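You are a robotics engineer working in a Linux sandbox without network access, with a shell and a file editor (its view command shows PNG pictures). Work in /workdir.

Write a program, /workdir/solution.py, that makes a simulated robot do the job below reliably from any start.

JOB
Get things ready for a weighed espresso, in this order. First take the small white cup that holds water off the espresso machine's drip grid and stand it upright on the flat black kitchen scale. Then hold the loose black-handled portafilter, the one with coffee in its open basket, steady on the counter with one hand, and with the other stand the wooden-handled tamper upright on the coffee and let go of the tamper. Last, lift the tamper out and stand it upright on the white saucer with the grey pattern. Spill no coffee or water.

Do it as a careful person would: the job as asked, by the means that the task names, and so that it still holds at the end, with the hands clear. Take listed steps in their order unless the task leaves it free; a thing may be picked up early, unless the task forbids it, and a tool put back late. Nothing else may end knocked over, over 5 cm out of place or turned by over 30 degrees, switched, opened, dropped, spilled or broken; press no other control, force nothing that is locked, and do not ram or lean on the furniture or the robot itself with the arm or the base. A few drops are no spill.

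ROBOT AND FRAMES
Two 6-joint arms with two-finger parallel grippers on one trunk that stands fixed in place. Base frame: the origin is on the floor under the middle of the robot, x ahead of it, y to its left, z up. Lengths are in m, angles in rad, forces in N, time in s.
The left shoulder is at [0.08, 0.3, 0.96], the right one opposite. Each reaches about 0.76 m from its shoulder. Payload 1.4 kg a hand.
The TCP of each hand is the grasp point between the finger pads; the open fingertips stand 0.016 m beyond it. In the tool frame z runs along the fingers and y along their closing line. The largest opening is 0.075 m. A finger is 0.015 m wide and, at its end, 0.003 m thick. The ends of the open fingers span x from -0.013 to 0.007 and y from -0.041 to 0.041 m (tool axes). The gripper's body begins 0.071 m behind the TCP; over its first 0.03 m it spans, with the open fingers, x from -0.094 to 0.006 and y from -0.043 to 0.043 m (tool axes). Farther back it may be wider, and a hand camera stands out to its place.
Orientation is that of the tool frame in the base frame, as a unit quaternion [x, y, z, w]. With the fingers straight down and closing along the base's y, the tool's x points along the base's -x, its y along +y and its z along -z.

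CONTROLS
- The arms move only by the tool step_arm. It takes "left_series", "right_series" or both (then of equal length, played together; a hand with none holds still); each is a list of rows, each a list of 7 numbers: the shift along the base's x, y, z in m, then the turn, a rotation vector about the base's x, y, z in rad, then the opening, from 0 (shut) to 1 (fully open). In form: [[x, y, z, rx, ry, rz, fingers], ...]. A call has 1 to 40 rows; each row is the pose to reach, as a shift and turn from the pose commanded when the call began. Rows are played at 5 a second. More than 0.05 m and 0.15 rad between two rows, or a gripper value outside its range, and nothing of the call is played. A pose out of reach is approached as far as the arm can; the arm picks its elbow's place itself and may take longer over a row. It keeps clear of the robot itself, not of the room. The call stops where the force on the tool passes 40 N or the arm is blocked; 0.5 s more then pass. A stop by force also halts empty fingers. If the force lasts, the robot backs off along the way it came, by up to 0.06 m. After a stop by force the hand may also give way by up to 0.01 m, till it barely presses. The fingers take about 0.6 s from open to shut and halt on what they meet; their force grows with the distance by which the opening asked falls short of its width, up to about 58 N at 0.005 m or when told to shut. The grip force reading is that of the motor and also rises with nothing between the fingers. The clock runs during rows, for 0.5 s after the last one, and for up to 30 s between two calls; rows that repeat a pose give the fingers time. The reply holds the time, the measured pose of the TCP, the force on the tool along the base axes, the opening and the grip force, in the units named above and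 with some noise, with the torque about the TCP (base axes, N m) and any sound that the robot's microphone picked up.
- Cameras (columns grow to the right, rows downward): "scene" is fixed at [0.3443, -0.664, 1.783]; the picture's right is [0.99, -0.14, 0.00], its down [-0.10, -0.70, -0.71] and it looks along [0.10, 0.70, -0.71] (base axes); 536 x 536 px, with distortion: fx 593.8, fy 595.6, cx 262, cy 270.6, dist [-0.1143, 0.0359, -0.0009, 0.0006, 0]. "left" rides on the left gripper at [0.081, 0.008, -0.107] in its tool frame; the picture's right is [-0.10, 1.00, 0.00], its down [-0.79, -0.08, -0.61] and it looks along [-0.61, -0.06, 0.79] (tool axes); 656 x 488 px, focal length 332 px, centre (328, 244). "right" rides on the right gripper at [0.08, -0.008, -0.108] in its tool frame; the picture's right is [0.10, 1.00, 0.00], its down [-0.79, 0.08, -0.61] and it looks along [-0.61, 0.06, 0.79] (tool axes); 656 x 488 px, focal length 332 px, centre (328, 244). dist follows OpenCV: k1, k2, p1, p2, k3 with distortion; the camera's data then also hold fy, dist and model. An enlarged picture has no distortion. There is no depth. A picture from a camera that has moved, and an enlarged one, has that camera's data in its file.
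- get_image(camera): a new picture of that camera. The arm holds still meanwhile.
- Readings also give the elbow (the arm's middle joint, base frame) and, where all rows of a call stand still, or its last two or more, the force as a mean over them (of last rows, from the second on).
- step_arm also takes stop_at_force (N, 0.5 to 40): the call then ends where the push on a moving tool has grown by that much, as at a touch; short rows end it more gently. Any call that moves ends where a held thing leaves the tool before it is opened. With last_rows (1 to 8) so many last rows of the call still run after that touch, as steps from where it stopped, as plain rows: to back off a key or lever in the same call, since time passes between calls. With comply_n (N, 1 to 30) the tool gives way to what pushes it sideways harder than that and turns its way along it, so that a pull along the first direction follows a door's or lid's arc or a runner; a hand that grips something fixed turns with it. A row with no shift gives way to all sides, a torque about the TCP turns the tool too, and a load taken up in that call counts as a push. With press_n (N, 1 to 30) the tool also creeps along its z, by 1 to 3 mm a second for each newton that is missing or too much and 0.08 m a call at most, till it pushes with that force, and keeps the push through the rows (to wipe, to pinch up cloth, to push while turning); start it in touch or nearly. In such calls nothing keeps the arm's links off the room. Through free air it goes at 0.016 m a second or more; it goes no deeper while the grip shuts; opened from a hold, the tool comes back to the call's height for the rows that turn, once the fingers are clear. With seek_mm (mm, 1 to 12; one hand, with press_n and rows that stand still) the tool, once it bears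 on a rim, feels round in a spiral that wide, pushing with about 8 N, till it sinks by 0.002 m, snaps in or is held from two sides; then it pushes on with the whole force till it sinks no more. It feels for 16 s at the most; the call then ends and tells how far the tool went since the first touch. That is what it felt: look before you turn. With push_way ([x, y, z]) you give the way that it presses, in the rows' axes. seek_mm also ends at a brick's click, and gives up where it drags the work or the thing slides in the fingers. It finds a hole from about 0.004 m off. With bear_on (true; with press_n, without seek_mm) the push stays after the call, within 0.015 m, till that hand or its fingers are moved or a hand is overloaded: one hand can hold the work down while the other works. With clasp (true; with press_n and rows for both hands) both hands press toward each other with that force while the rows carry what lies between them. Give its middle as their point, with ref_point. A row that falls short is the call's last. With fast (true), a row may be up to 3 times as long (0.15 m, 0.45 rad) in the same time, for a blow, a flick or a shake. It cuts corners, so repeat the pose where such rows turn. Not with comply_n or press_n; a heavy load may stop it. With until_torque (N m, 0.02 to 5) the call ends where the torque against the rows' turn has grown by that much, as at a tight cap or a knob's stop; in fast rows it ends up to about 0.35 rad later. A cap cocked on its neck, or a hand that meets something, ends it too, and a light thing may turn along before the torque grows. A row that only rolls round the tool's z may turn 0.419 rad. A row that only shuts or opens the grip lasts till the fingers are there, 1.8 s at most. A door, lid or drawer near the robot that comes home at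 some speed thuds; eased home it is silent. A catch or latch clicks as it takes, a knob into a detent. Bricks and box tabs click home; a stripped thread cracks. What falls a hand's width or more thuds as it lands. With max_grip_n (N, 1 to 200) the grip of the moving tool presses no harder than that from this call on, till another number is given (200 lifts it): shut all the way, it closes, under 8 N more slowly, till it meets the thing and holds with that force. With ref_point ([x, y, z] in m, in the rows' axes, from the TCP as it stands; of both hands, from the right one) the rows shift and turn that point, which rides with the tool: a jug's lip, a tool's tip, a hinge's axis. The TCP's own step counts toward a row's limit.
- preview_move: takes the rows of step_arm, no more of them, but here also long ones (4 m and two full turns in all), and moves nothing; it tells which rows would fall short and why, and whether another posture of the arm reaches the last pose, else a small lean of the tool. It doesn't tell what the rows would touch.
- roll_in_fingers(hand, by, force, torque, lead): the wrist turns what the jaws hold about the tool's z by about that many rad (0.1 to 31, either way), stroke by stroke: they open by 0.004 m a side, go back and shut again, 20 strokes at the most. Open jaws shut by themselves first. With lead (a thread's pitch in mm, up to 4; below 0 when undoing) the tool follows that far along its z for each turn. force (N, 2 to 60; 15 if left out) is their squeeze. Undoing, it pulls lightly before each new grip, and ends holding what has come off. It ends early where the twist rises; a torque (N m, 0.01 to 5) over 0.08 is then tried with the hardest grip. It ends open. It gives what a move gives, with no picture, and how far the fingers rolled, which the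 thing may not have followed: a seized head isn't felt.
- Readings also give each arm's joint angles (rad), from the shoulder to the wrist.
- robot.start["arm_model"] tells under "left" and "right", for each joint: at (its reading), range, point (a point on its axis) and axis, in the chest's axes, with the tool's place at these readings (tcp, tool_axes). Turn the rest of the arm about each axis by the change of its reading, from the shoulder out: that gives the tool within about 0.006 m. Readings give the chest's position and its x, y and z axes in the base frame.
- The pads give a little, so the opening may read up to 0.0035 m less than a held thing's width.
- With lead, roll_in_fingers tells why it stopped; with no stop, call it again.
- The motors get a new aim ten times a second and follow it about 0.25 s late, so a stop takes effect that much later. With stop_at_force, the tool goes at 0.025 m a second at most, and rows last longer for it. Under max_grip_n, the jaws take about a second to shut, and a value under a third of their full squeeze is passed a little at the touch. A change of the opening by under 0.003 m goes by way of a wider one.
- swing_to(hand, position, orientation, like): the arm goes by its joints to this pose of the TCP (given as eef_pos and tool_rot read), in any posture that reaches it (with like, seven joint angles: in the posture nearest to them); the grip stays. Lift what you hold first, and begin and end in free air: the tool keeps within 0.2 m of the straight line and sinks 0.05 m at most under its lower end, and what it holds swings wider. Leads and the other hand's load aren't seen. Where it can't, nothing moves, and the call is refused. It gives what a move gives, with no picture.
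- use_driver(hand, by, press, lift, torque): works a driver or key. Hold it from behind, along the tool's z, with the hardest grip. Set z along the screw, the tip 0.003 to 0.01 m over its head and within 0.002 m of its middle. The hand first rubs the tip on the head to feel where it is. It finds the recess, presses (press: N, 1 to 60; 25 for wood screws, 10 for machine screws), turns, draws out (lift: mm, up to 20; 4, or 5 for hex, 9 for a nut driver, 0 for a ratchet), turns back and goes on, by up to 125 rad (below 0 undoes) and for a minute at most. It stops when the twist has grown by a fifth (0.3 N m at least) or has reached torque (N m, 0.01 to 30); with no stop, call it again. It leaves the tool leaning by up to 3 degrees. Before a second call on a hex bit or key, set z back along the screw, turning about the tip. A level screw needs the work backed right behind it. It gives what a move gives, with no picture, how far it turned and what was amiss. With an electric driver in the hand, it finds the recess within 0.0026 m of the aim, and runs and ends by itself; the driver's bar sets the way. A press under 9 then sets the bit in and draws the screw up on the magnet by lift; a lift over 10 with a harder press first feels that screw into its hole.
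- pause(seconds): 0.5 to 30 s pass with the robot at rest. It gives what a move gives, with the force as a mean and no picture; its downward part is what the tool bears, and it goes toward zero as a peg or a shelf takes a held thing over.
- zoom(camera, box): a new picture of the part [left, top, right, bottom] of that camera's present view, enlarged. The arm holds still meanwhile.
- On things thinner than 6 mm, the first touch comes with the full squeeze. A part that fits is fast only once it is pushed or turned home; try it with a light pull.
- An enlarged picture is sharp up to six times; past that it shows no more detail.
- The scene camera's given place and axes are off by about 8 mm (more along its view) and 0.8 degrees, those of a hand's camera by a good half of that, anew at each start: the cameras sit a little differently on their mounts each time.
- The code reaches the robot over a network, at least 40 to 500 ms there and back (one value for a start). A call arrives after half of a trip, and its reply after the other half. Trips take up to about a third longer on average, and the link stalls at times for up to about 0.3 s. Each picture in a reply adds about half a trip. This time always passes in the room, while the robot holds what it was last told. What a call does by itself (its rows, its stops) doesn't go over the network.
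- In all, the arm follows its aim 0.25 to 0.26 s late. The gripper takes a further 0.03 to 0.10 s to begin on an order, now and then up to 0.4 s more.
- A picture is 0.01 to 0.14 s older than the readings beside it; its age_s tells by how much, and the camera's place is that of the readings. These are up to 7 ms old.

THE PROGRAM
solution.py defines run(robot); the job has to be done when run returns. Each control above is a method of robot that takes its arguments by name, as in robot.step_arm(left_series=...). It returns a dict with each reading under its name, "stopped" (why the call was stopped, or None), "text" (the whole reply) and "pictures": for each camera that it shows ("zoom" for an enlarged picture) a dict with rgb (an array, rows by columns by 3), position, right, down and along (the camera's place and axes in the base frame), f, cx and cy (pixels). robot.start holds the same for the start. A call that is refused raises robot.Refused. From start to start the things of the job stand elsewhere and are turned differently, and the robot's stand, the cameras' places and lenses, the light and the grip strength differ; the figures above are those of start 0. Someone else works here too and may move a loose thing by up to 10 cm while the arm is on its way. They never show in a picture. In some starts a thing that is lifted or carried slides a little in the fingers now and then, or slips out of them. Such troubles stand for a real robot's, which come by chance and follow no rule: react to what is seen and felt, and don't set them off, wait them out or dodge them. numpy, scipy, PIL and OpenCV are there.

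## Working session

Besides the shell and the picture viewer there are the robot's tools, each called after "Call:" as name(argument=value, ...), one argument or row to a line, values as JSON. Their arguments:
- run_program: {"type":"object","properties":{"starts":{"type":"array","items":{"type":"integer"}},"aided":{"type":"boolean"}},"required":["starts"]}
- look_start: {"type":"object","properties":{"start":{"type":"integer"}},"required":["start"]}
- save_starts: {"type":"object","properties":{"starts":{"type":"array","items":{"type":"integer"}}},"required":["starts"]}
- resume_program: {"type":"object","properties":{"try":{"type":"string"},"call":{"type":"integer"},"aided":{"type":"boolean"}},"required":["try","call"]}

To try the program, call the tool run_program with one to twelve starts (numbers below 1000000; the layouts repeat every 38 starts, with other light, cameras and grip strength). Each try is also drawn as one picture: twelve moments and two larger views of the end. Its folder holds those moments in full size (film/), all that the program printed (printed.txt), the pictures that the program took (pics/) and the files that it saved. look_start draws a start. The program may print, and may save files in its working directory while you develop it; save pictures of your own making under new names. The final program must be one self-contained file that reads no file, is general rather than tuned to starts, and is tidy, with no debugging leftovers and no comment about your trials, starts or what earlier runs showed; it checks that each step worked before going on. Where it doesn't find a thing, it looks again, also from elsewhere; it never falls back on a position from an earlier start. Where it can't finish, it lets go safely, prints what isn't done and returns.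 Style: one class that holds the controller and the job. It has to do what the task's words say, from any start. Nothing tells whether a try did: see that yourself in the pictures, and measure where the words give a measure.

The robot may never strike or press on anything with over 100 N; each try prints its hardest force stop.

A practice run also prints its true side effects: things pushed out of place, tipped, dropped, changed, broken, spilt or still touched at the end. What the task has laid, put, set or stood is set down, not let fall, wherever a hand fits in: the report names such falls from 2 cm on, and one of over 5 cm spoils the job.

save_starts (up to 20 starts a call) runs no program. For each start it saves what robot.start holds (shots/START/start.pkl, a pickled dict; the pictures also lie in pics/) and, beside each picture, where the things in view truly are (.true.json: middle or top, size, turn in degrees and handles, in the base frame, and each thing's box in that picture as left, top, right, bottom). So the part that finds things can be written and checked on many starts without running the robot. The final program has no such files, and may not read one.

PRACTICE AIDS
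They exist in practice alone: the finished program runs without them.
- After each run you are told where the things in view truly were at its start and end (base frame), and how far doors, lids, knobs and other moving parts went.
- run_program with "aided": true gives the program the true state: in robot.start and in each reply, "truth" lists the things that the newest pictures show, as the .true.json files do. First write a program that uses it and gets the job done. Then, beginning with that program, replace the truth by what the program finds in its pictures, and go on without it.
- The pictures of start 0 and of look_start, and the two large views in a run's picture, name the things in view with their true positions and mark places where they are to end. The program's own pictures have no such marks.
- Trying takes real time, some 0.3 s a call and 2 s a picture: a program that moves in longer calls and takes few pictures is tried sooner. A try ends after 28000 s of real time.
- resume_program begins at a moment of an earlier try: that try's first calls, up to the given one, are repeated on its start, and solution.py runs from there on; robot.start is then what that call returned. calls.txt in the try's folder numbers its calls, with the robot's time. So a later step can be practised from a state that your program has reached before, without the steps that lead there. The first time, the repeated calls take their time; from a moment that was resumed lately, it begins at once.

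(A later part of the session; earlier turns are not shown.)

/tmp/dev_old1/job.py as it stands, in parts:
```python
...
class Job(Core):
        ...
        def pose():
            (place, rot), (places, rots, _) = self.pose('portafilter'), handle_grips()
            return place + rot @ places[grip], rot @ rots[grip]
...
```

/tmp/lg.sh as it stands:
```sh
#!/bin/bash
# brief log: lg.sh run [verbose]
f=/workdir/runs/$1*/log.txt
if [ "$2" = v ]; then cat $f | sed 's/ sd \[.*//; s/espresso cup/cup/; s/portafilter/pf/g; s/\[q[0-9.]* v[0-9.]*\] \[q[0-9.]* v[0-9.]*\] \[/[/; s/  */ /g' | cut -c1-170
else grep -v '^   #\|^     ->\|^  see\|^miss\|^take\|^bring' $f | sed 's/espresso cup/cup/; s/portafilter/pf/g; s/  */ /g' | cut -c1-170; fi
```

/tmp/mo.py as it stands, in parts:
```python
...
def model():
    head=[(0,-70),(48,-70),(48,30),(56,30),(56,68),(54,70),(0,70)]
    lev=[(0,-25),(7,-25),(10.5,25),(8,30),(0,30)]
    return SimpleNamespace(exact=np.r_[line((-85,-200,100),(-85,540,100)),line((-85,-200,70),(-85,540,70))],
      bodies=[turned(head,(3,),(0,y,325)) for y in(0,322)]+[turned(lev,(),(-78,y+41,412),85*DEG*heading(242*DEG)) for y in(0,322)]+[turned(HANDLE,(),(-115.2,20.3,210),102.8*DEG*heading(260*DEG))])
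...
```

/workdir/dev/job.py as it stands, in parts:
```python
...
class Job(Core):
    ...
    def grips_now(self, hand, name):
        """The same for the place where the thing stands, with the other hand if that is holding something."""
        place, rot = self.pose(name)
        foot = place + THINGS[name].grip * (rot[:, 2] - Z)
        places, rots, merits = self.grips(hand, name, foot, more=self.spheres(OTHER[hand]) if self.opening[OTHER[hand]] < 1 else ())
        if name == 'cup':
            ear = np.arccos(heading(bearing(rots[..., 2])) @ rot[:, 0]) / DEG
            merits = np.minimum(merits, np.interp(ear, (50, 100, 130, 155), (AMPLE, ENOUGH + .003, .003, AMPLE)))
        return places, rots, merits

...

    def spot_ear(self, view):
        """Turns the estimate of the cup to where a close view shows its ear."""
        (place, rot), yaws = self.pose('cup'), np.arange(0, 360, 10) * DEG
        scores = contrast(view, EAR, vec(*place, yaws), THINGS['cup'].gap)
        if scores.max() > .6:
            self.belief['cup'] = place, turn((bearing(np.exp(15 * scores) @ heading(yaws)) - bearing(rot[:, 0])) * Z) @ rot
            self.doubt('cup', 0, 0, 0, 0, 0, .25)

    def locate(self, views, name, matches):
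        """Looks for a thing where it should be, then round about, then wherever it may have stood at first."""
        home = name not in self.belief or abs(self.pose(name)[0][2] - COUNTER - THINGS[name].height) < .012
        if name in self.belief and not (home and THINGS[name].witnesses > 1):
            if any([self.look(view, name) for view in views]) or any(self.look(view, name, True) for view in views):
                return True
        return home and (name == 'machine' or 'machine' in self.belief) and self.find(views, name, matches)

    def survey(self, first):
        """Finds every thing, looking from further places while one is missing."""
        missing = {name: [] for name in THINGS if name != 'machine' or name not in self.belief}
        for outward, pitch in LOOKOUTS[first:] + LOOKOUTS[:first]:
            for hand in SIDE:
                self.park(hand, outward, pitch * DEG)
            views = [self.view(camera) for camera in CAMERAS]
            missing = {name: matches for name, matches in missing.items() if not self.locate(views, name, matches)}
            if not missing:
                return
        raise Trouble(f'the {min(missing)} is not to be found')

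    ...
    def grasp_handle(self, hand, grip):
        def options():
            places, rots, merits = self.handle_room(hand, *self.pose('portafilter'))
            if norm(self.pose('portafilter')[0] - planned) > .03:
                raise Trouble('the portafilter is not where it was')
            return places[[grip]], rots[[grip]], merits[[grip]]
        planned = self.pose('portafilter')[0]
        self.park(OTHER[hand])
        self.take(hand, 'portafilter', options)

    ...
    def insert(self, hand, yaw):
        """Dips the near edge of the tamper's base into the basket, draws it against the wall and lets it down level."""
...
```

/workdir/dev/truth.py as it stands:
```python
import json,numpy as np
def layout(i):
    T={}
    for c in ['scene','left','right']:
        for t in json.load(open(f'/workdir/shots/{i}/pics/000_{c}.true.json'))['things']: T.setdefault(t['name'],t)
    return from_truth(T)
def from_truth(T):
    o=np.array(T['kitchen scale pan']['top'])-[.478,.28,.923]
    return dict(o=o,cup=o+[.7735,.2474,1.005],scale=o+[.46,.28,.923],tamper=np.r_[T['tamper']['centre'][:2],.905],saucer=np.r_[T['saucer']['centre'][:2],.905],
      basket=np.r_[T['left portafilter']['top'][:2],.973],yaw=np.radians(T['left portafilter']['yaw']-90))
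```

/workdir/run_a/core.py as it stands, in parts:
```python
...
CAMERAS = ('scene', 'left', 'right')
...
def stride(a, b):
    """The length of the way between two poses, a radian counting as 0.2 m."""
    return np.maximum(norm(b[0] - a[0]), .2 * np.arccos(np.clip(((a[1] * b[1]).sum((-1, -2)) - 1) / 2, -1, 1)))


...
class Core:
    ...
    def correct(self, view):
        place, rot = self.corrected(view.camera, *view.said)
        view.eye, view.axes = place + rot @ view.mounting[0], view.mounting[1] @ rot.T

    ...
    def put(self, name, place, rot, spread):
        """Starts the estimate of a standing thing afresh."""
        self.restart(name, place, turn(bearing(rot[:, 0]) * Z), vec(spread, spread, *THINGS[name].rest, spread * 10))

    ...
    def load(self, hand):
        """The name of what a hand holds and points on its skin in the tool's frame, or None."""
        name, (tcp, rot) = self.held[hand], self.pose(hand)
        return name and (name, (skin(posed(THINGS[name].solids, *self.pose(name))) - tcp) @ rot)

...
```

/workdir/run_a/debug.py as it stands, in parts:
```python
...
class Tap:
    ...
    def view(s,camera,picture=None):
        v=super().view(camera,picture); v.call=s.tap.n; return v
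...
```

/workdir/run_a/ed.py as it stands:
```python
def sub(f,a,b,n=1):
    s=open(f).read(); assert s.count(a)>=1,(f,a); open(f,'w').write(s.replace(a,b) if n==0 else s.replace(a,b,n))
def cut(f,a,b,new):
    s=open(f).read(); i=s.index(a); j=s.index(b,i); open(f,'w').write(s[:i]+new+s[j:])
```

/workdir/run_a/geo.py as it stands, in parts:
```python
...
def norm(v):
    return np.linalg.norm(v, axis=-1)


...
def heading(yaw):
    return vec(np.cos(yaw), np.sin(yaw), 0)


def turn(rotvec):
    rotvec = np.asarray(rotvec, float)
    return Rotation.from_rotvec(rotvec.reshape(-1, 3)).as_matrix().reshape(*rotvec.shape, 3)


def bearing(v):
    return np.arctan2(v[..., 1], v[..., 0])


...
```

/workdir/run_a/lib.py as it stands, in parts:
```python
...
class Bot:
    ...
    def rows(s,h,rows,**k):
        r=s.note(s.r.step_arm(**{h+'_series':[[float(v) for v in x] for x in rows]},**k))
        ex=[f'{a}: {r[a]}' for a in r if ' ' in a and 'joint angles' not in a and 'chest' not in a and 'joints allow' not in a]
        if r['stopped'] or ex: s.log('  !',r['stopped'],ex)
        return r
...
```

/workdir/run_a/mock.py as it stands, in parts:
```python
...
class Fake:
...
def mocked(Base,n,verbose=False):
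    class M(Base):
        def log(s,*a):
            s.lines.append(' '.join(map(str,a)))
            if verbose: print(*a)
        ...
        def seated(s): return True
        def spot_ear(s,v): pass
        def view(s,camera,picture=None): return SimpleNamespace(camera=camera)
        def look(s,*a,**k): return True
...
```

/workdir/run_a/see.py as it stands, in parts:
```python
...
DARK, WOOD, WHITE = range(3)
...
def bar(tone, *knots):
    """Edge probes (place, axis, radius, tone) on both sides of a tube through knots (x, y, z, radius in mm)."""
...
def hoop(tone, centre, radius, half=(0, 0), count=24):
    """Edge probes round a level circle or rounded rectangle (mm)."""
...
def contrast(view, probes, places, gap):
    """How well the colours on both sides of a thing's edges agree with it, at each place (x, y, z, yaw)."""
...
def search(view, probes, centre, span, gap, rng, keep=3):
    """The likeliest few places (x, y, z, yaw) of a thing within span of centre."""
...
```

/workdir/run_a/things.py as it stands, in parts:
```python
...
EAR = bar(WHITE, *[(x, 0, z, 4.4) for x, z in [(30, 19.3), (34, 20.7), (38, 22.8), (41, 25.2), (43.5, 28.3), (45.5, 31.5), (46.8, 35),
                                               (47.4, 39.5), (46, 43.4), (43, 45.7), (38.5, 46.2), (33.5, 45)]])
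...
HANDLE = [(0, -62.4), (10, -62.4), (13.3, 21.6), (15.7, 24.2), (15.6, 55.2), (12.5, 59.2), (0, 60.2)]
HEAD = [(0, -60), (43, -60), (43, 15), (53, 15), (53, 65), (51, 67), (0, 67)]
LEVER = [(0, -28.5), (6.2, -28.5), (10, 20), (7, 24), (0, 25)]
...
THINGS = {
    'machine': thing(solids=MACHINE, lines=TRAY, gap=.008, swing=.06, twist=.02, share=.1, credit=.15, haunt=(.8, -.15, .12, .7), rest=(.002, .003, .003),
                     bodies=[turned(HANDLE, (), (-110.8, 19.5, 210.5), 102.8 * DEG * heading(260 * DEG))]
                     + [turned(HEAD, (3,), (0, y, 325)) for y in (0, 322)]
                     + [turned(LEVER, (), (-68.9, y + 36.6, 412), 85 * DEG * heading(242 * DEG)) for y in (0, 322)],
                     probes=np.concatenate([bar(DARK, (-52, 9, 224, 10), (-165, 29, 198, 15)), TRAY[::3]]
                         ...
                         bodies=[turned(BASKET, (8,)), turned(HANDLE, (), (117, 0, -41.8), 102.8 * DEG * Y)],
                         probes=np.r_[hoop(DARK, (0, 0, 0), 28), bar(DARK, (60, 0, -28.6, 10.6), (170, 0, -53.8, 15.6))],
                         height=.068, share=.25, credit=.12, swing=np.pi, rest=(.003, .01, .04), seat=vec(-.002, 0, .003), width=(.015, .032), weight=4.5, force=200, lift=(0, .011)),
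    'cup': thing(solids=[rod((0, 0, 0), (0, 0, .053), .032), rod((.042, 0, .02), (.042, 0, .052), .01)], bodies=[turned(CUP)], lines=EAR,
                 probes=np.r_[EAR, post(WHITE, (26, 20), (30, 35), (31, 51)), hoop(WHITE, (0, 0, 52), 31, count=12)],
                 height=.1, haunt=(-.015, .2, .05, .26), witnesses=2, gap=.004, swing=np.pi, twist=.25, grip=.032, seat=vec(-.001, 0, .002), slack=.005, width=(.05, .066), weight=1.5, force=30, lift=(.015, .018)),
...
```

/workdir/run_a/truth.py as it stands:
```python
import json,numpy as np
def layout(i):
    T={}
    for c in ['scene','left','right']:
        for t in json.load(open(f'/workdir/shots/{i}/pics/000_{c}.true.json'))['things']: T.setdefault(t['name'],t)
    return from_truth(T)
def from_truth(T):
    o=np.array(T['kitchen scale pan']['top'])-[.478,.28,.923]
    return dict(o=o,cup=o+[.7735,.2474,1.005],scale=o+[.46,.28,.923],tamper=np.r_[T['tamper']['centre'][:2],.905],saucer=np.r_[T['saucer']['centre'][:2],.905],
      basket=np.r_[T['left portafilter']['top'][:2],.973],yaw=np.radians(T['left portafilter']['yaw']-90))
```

View /tmp/mm.png

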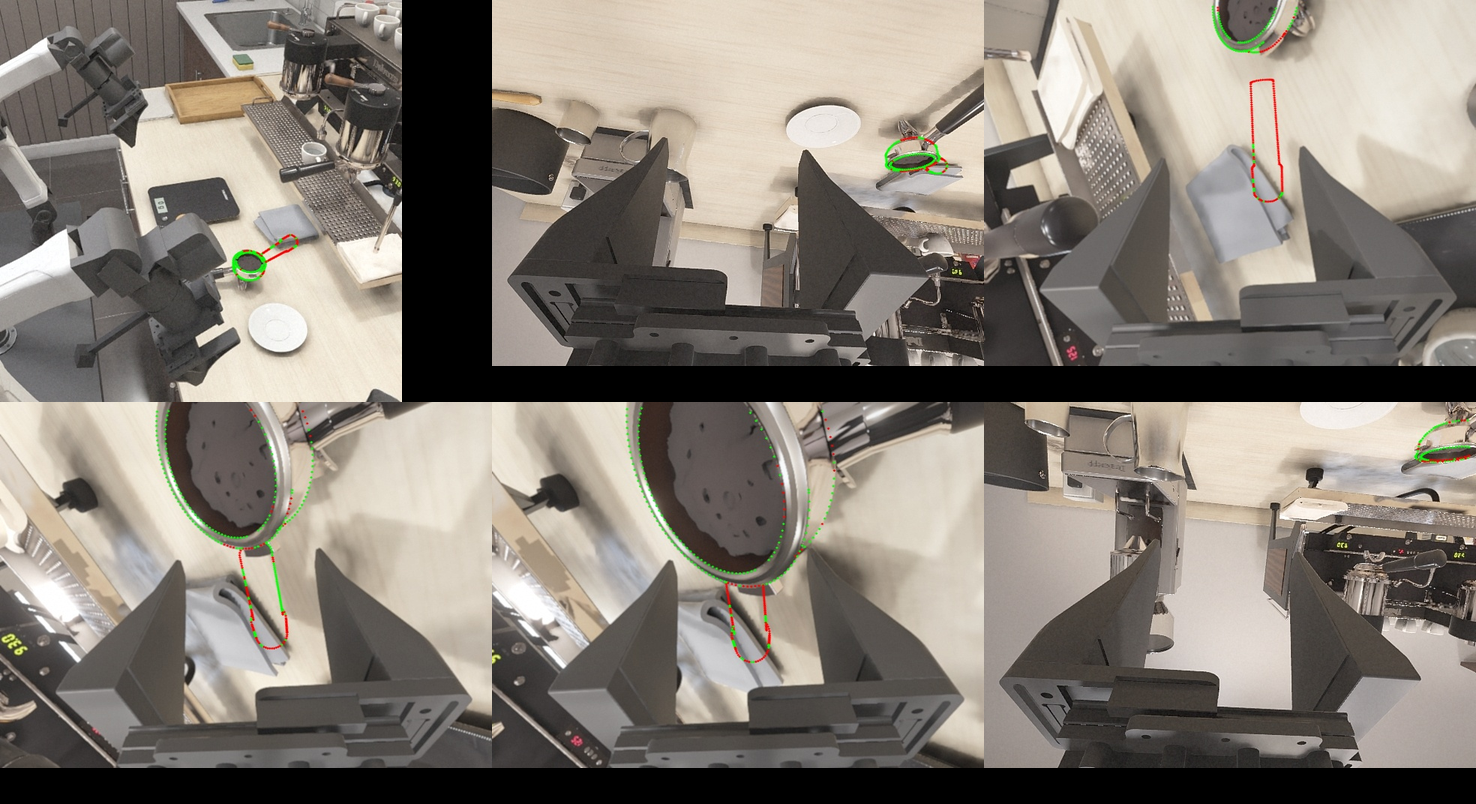

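```bash
cd /workdir/runs; cat > /tmp/ori.py <<'EOF'
import sys,pickle,glob,json,re; sys.path.insert(0,'/workdir/dev')
from debug import *
from job import *
from truth import layout
from PIL import Image
def pic(d,stem):
    p=json.load(open(f'{d}/pics/{stem}.json')); p['rgb']=np.array(Image.open(f'{d}/pics/{stem}.png').convert('RGB')); return p
H=bar(DARK, (60, 0, -28.6, 10.6), (170, 0, -53.8, 15.6))
for d in sys.argv[1:]:
    n=int(d.split('start')[1]); W=layout(n%38)
    G=[int(l.split()[0]) for l in open(d+'/calls.txt') if 'get_image' in l]; S=sorted(os.path.basename(f)[:-4] for f in glob.glob(d+'/pics/*.png'))[3:]
    with open(d+'/ck.pkl','rb') as f:
        while True:
            k,st,T,pan=pickle.load(f)
            if k>=G[2]: break
    b=Job.__new__(Job); b.__dict__.update(st); b.log=lambda *a:None
    if 'portafilter' not in b.belief: print(n,'none'); continue
    V=[b.view(c,pic(d,s)) for c,s in zip(CAMERAS,S)]; p,r=b.pose('portafilter'); turns=np.arange(-180,180,2)*DEG
    ty=T['left portafilter']['yaw']*DEG-np.pi/2
    sc=np.array([contrast(v,H,vec(*p,ty+turns),.005).clip(0) for v in V]); tot=(sc**2).sum(0); far=abs(turns)>.4
    print(n,'bel %d'%(((bearing(r[:,0])-ty)/DEG+180)%360-180),'best %d %.2f'%(turns[tot.argmax()]/DEG,tot.max()),sc[:,tot.argmax()].round(1),'false %.2f'%tot[far].max(),end=' | ')
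EOF
export OMP_NUM_THREADS=1; python /tmp/ori.py 028_* 029_* > /tmp/a.txt 2>&1 & python /tmp/ori.py 031_* 030_* > /tmp/b.txt 2>&1; wait; cat /tmp/a.txt /tmp/b.txt | sed 's/0\././g'
```

```text
76 bel 0 best 2 1.92 [.9 .7 .7] false .33 | 77 bel 0 best -2 1.52 [1.  .  .8] false .15 | 81 bel 0 best 0 1.80 [1.  .  .9] false .39 | 83 bel 0 best 0 1.41 [1.  .7 . ] false .51 | 93 bel 0 best 0 .96 [1. . .] false .15 | 96 bel 0 best 0 1.56 [1.  .  .7] false .54 | 118 bel 0 best 0 1.34 [.9 .  .7] false .40 | 120 bel 1 best 2 1.53 [1.  .3 .7] false .21 | 126 bel 0 best -2 1.72 [1.  .  .9] false .22 | 130 bel 0 best 0 1.41 [1.  .5 .5] false .79 | 132 bel 0 best 0 2.22 [1.  .9 .7] false .33 | 133 bel 2 best 2 1.48 [.9 .1 .8] false .30 | 143 bel 0 best 0 1.60 [.9 .  .8] false .21 | 147 bel 0 best 2 2.08 [1.  .9 .6] false .59 | 150 bel 0 best 0 1.40 [.9 .  .7] false .17 | 193 bel 0 best 2 1.83 [.9 1.  . ] false .29 | 196 bel 0 best 2 1.60 [1.  .4 .7] false .25 | 198 bel 0 best 0 1.73 [1.  .4 .8] false .07 | 199 bel 0 best 0 1.30 [.9 .7 . ] false .50 | 200 bel -118 best 0 .43 [.  .5 .4] false .43 | 201 bel 0 best -2 1.63 [.9 .  .9] false .52 | 203 bel -1 best 0 .42 [.2 .6 . ] false .15 | 204 bel 0 best 2 1.99 [.8 .8 .8] false .55 | 205 bel 0 best 4 2.21 [.9 .8 .8] false .15 | 211 bel 0 best 0 1.99 [1. . 1.] false .75 | 212 bel 0 best 2 1.09 [.5 .5 .8] false .04 | 213 bel 0 best 2 2.13 [1.  .7 .8] false .17 | 120 bel 1 best 2 1.60 [1.  .4 .7] false .24 | 126 bel 0 best -2 1.70 [1.  .  .9] false .21 | 133 bel 1 best 2 1.41 [.9 .1 .8] false .27 | 143 bel 0 best 0 1.62 [1.  .  .8] false .19 | 153 bel 0 best 2 1.43 [1.  .  .7] false .21 | 161 bel 0 best 0 1.55 [1.  .8 . ] false .49 | 163 bel 1 best 0 1.45 [.9 .  .8] false .69 | 165 bel 0 best 2 1.43 [1.  .7 . ] false .20 | 169 bel 0 best 0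 1.00 [1. . .] false .16 | 188 bel -1 best 0 1.41 [.9 .  .8] false .30 | 81 bel 1 best 0 1.77 [1.  .  .9] false .43 | 96 bel 0 best 0 1.57 [1.  .  .8] false .49 | 
```

```bash
cd /workdir/runs; /tmp/lg.sh 031_start211 v | awk '/^take cup/{c++} c>=2' | awk '/^TROUBLE/{print; exit} 1' | sed 's/ cam b.*//; s/ pf \[.*//; s/0\././g; s/np.int64//g' | cut -c1-150 | tail -24; python - <<'EOF'
import pickle,numpy as np
M=pickle.load(open('031_start211/moves.pkl','rb'))
for a,r in M[1:]:
    if r['stopped']: print(r['time'],r['stopped'][:30],{k:v for k,v in r.items() if 'sound' in k or 'heard' in k})
EOF
```

```text
 see 33 (#15) left cup [q.64 v.55] d [ 3.5 -1.4 .6] r [-1. -1. 1.9]
 see 34 (#15) left cup [q.67 v.64] d [ 4.4 -1.3 1. ] r [-1. -2.2 2.1]
 -> [.772 .1494 1.0052] err [-2.6 4. .2] tilt [. .]
miss [15.5445 1.0137 3.1063]
 #16 t75.0 l n4 d [ 1.2 .3 -2.1] p [.7697, .1518, 1.0394] F [-.9, -.6, .8] w .0751 .0 
 see 35 (#17) left cup [q.67 v.35] d [-.8 -2.2 -.1] r [ 1. .3 -7.1]
 see 36 (#17) left cup [q.64 v.27] d [-6.2 -1.8 -5.6] r [ 1.4 -2. -8.7]
 -> [.7718 .1488 1.0051] err [-3.4 2.4 .1] tilt [. .]
miss [-1.3882 -2.5375 .243 ]
 #18 t78.2 l n2 d [-.8 -6.2 5.6] p [.769, .1495, 1.039] F [-8.9, 1.7, -1.1] w .0751 .0 
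 see 37 (#19) left cup [q.67 v.30] d [-1.3 -3. -.5] r [ 1.2 -.4 -6.8]
 see 38 (#19) left cup [q.63 v.28] d [-5.4 -3.7 -5.1] r [-.1 -3. 8.5]
 -> [.7716 .1483 1.0051] err [-3.6 2. .1] tilt [. .]
miss [-1.5961 -1.8031 .2202]
 #20 t82.8 l n6 d [. . .] p [.7691, .149, 1.0392] F [-7.5, 2.6, .3] w .0602 3.6 {'max_grip_n': 30} 
** taken cup [.777, .137, 1.032] y-78 t0
 #21 t85.0 l n8 d [-15. 3.1 47.8] p [.7575, .1519, 1.0494] F [8.3, -1.5, -.9] w .0602 3.2 
 #22 t86.4 l n4 d [-4.7 -1.2 3.7] p [.7524, .1519, 1.0546] F [7.4, -1.4, -1.5] w .0602 3.5 
 see 39 (#23) left cup [q.43 v.61] d [ 2.9 -2.7 .4] r [-6. -3.7 7.8]
 see 40 (#23) left cup [q.41 v.64] d [ .8 -8.1 11.6] r [ 5.3 -.1 -16. ]
** lifted cup [.76, .139, 1.045] y-78 t1
bring [68.6528 . ] .0204
 #24 t94.5 l n21 d [-189.9 48.9 -13.6] p [.618, .1787, 1.0732] F [2.3, -.4, -.5] w .0219 .1 stopped in row 16 (left hand): the held thing left the too
TROUBLE the left arm was stopped in row 16 (left hand): the held thing left the tool; the commanded pose is now the measured one
94.5 stopped in row 16 (left hand): {}
358.9 stopped in row 13 (left hand): {}
685.2 stopped in row 11 (left hand): {}
```

```bash
cd /workdir/dev; python - <<'EOF'
from ed import *
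s=open('job.py').read()
a=s.index("    def spot_ear(self"); b=s.index("    def locate(self")
s=s[:a]+'''    def orient(self, views, name):
        """Turns the estimate of the cup or the portafilter to where views show its handle. Gives how plainly they do."""
        model, (place, rot), turns = THINGS[name], self.pose(name), np.arange(0, 360, 2) * DEG
        for view in views:
            self.correct(view)
        scores = sum(contrast(view, model.handle, vec(*place, bearing(rot[:, 0]) + turns), model.gap).clip(0) ** 2 for view in views)
        self.log('orient', name, '%.2f %.2f %d' % (scores[0], scores.max(), scores.argmax() * 2))
        if scores.max() > .4 + scores[np.cos(turns) > .98].max():
            self.put(name, place, turn(bearing(np.exp(10 * scores) @ heading(turns)) * Z) @ rot, .01)
            for view in views:
                self.look(view, name)
        return scores.max()

'''+s[b:]
s=s.replace('''            if name == 'cup':
                self.spot_ear(view)
''','''            if name != 'tamper':
                self.orient([view], name)
''')
s=s.replace('''            missing = {name: matches for name, matches in missing.items() if not self.locate(views, name, matches)}
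''','''            for name in list(missing):
                if self.locate(views, name, missing[name]) and (name != 'portafilter' or self.orient(views, name) > .85):
                    del missing[name]
''')
s=s.replace('''            if norm(self.pose('portafilter')[0] - planned) > .03:
''','''            if stride(self.pose('portafilter'), planned) > .04:
''').replace("planned = self.pose('portafilter')[0]\n","planned = self.pose('portafilter')\n")
open('job.py','w').write(s)
sub('things.py',"probes=np.r_[hoop(DARK, (0, 0, 0), 28), bar(DARK, (60, 0, -28.6, 10.6), (170, 0, -53.8, 15.6))],","handle=STEM, probes=np.r_[hoop(DARK, (0, 0, 0), 28), STEM],")
sub('things.py',"HEAD = [","STEM = bar(DARK, (60, 0, -28.6, 10.6), (170, 0, -53.8, 15.6))\nHEAD = [")
sub('things.py',"lines=EAR,\n","lines=EAR, handle=EAR,\n")
sub('mock.py',"def spot_ear(s,v): pass","def orient(s,*a): return 1")
EOF
cd ../runs; cat > /tmp/slips.py <<'EOF'
import pickle,sys,numpy as np,re
np.set_printoptions(precision=3,suppress=True)
for d in sys.argv[1:]:
    try: M=pickle.load(open(d+'/moves.pkl','rb'))
    except Exception: continue
    grip={}
    for i,(a,r) in enumerate(M[1:],1):
        h='left' if 'left_series' in a else 'right'; rows=np.array(a[h+'_series'])
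        if rows[-1,6]==0 and 'max_grip_n' in a: grip[h]=(r['time'],np.array(r[h+'_eef_pos']),r[h+'_gripper_width'])
        if r['stopped'] and 'left the tool' in r['stopped']:
            t,p,w=grip[h]; prev=M[i-1][1]
            print(d,h[0],'w%.3f prev%.4f now%.3f'%(w,prev[h+'_gripper_width'],r[h+'_gripper_width']),'dt%.1f'%(r['time']-t),'from',p,'prev',np.array(prev[h+'_eef_pos'])-p,'now',np.array(r[h+'_eef_pos'])-p,re.search(r'row \d+',r['stopped'])[0],'of',len(rows),[ (k,v) for k,v in r.items() if 'sound' in k])
EOF
python /tmp/slips.py 02* 031* | sed 's/0\././g; s/  */ /g'; grep -h -i -o 'sound.\{0,80\}' 031_start211/log.txt | head -3;  /tmp/br.sh 031_start199 031_start205 | tr '|' '\n' | grep -B2 -A2 'left the tool' | cut -c1-120
```

```text
028_start83 l w.042 prev.0417 now.000 dt19.5 from [.485 .099 1.033] prev [-. . .038] now [-.018 -.08 .045] row 11 of 21 []
029_start133 l w.022 prev.0218 now.000 dt7.9 from [.576 .108 .955] prev [-.004 .002 .007] now [-.045 -.106 .044] row 13 of 20 []
029_start147 l w.060 prev.0606 now.037 dt25.5 from [ .408 -.154 .946] prev [.125 .38 .054] now [.127 .381 .044] row 5 of 8 []
029_start150 r w.020 prev.0201 now.000 dt8.5 from [ .426 -.397 .947] prev [-.001 .002 .013] now [.015 .016 .069] row 10 of 19 []
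031_start199 l w.060 prev.0598 now.026 dt7.7 from [.395 .543 .933] prev [-.015 .007 .018] now [ .079 -.064 .05 ] row 12 of 15 []
031_start205 l w.042 prev.0415 now.000 dt2.9 from [.434 .099 .98 ] prev [. . .] now [ .011 -.006 .06 ] row 11 of 14 []
031_start211 l w.060 prev.0602 now.022 dt11.7 from [.769 .149 1.039] prev [-.017 .003 .015] now [-.151 .03 .034] row 16 of 21 []
031_start211 l w.042 prev.0421 now.000 dt3.2 from [ .373 -.072 .98 ] prev [. . .] now [ .006 -.008 .061] row 13 of 14 []
031_start211 l w.042 prev.0418 now.000 dt2.7 from [ .511 -.086 1.034] prev [. . .] now [ .007 -.006 .063] row 11 of 16 []
 taken  
 lifted cup [.385 .542 .949] y-56 t1 
 TROUBLE the left arm was stopped in row 12 (left hand): the held thing left the tool; the commanded pose is now the mea
 stood cup [.435 .492 .932] y-66 t0 
 plan cup left None .018 pitch 47 
--
 taken pf [.517 -.106 .938] y27 t2 
 taken tamper [.435 .1 .948] y52 t0 
 TROUBLE the left arm was stopped in row 11 (left hand): the held thing left the tool; the commanded pose is now the mea
 stood tamper [.436 .1 .948] y50 t0 
 stood  
```

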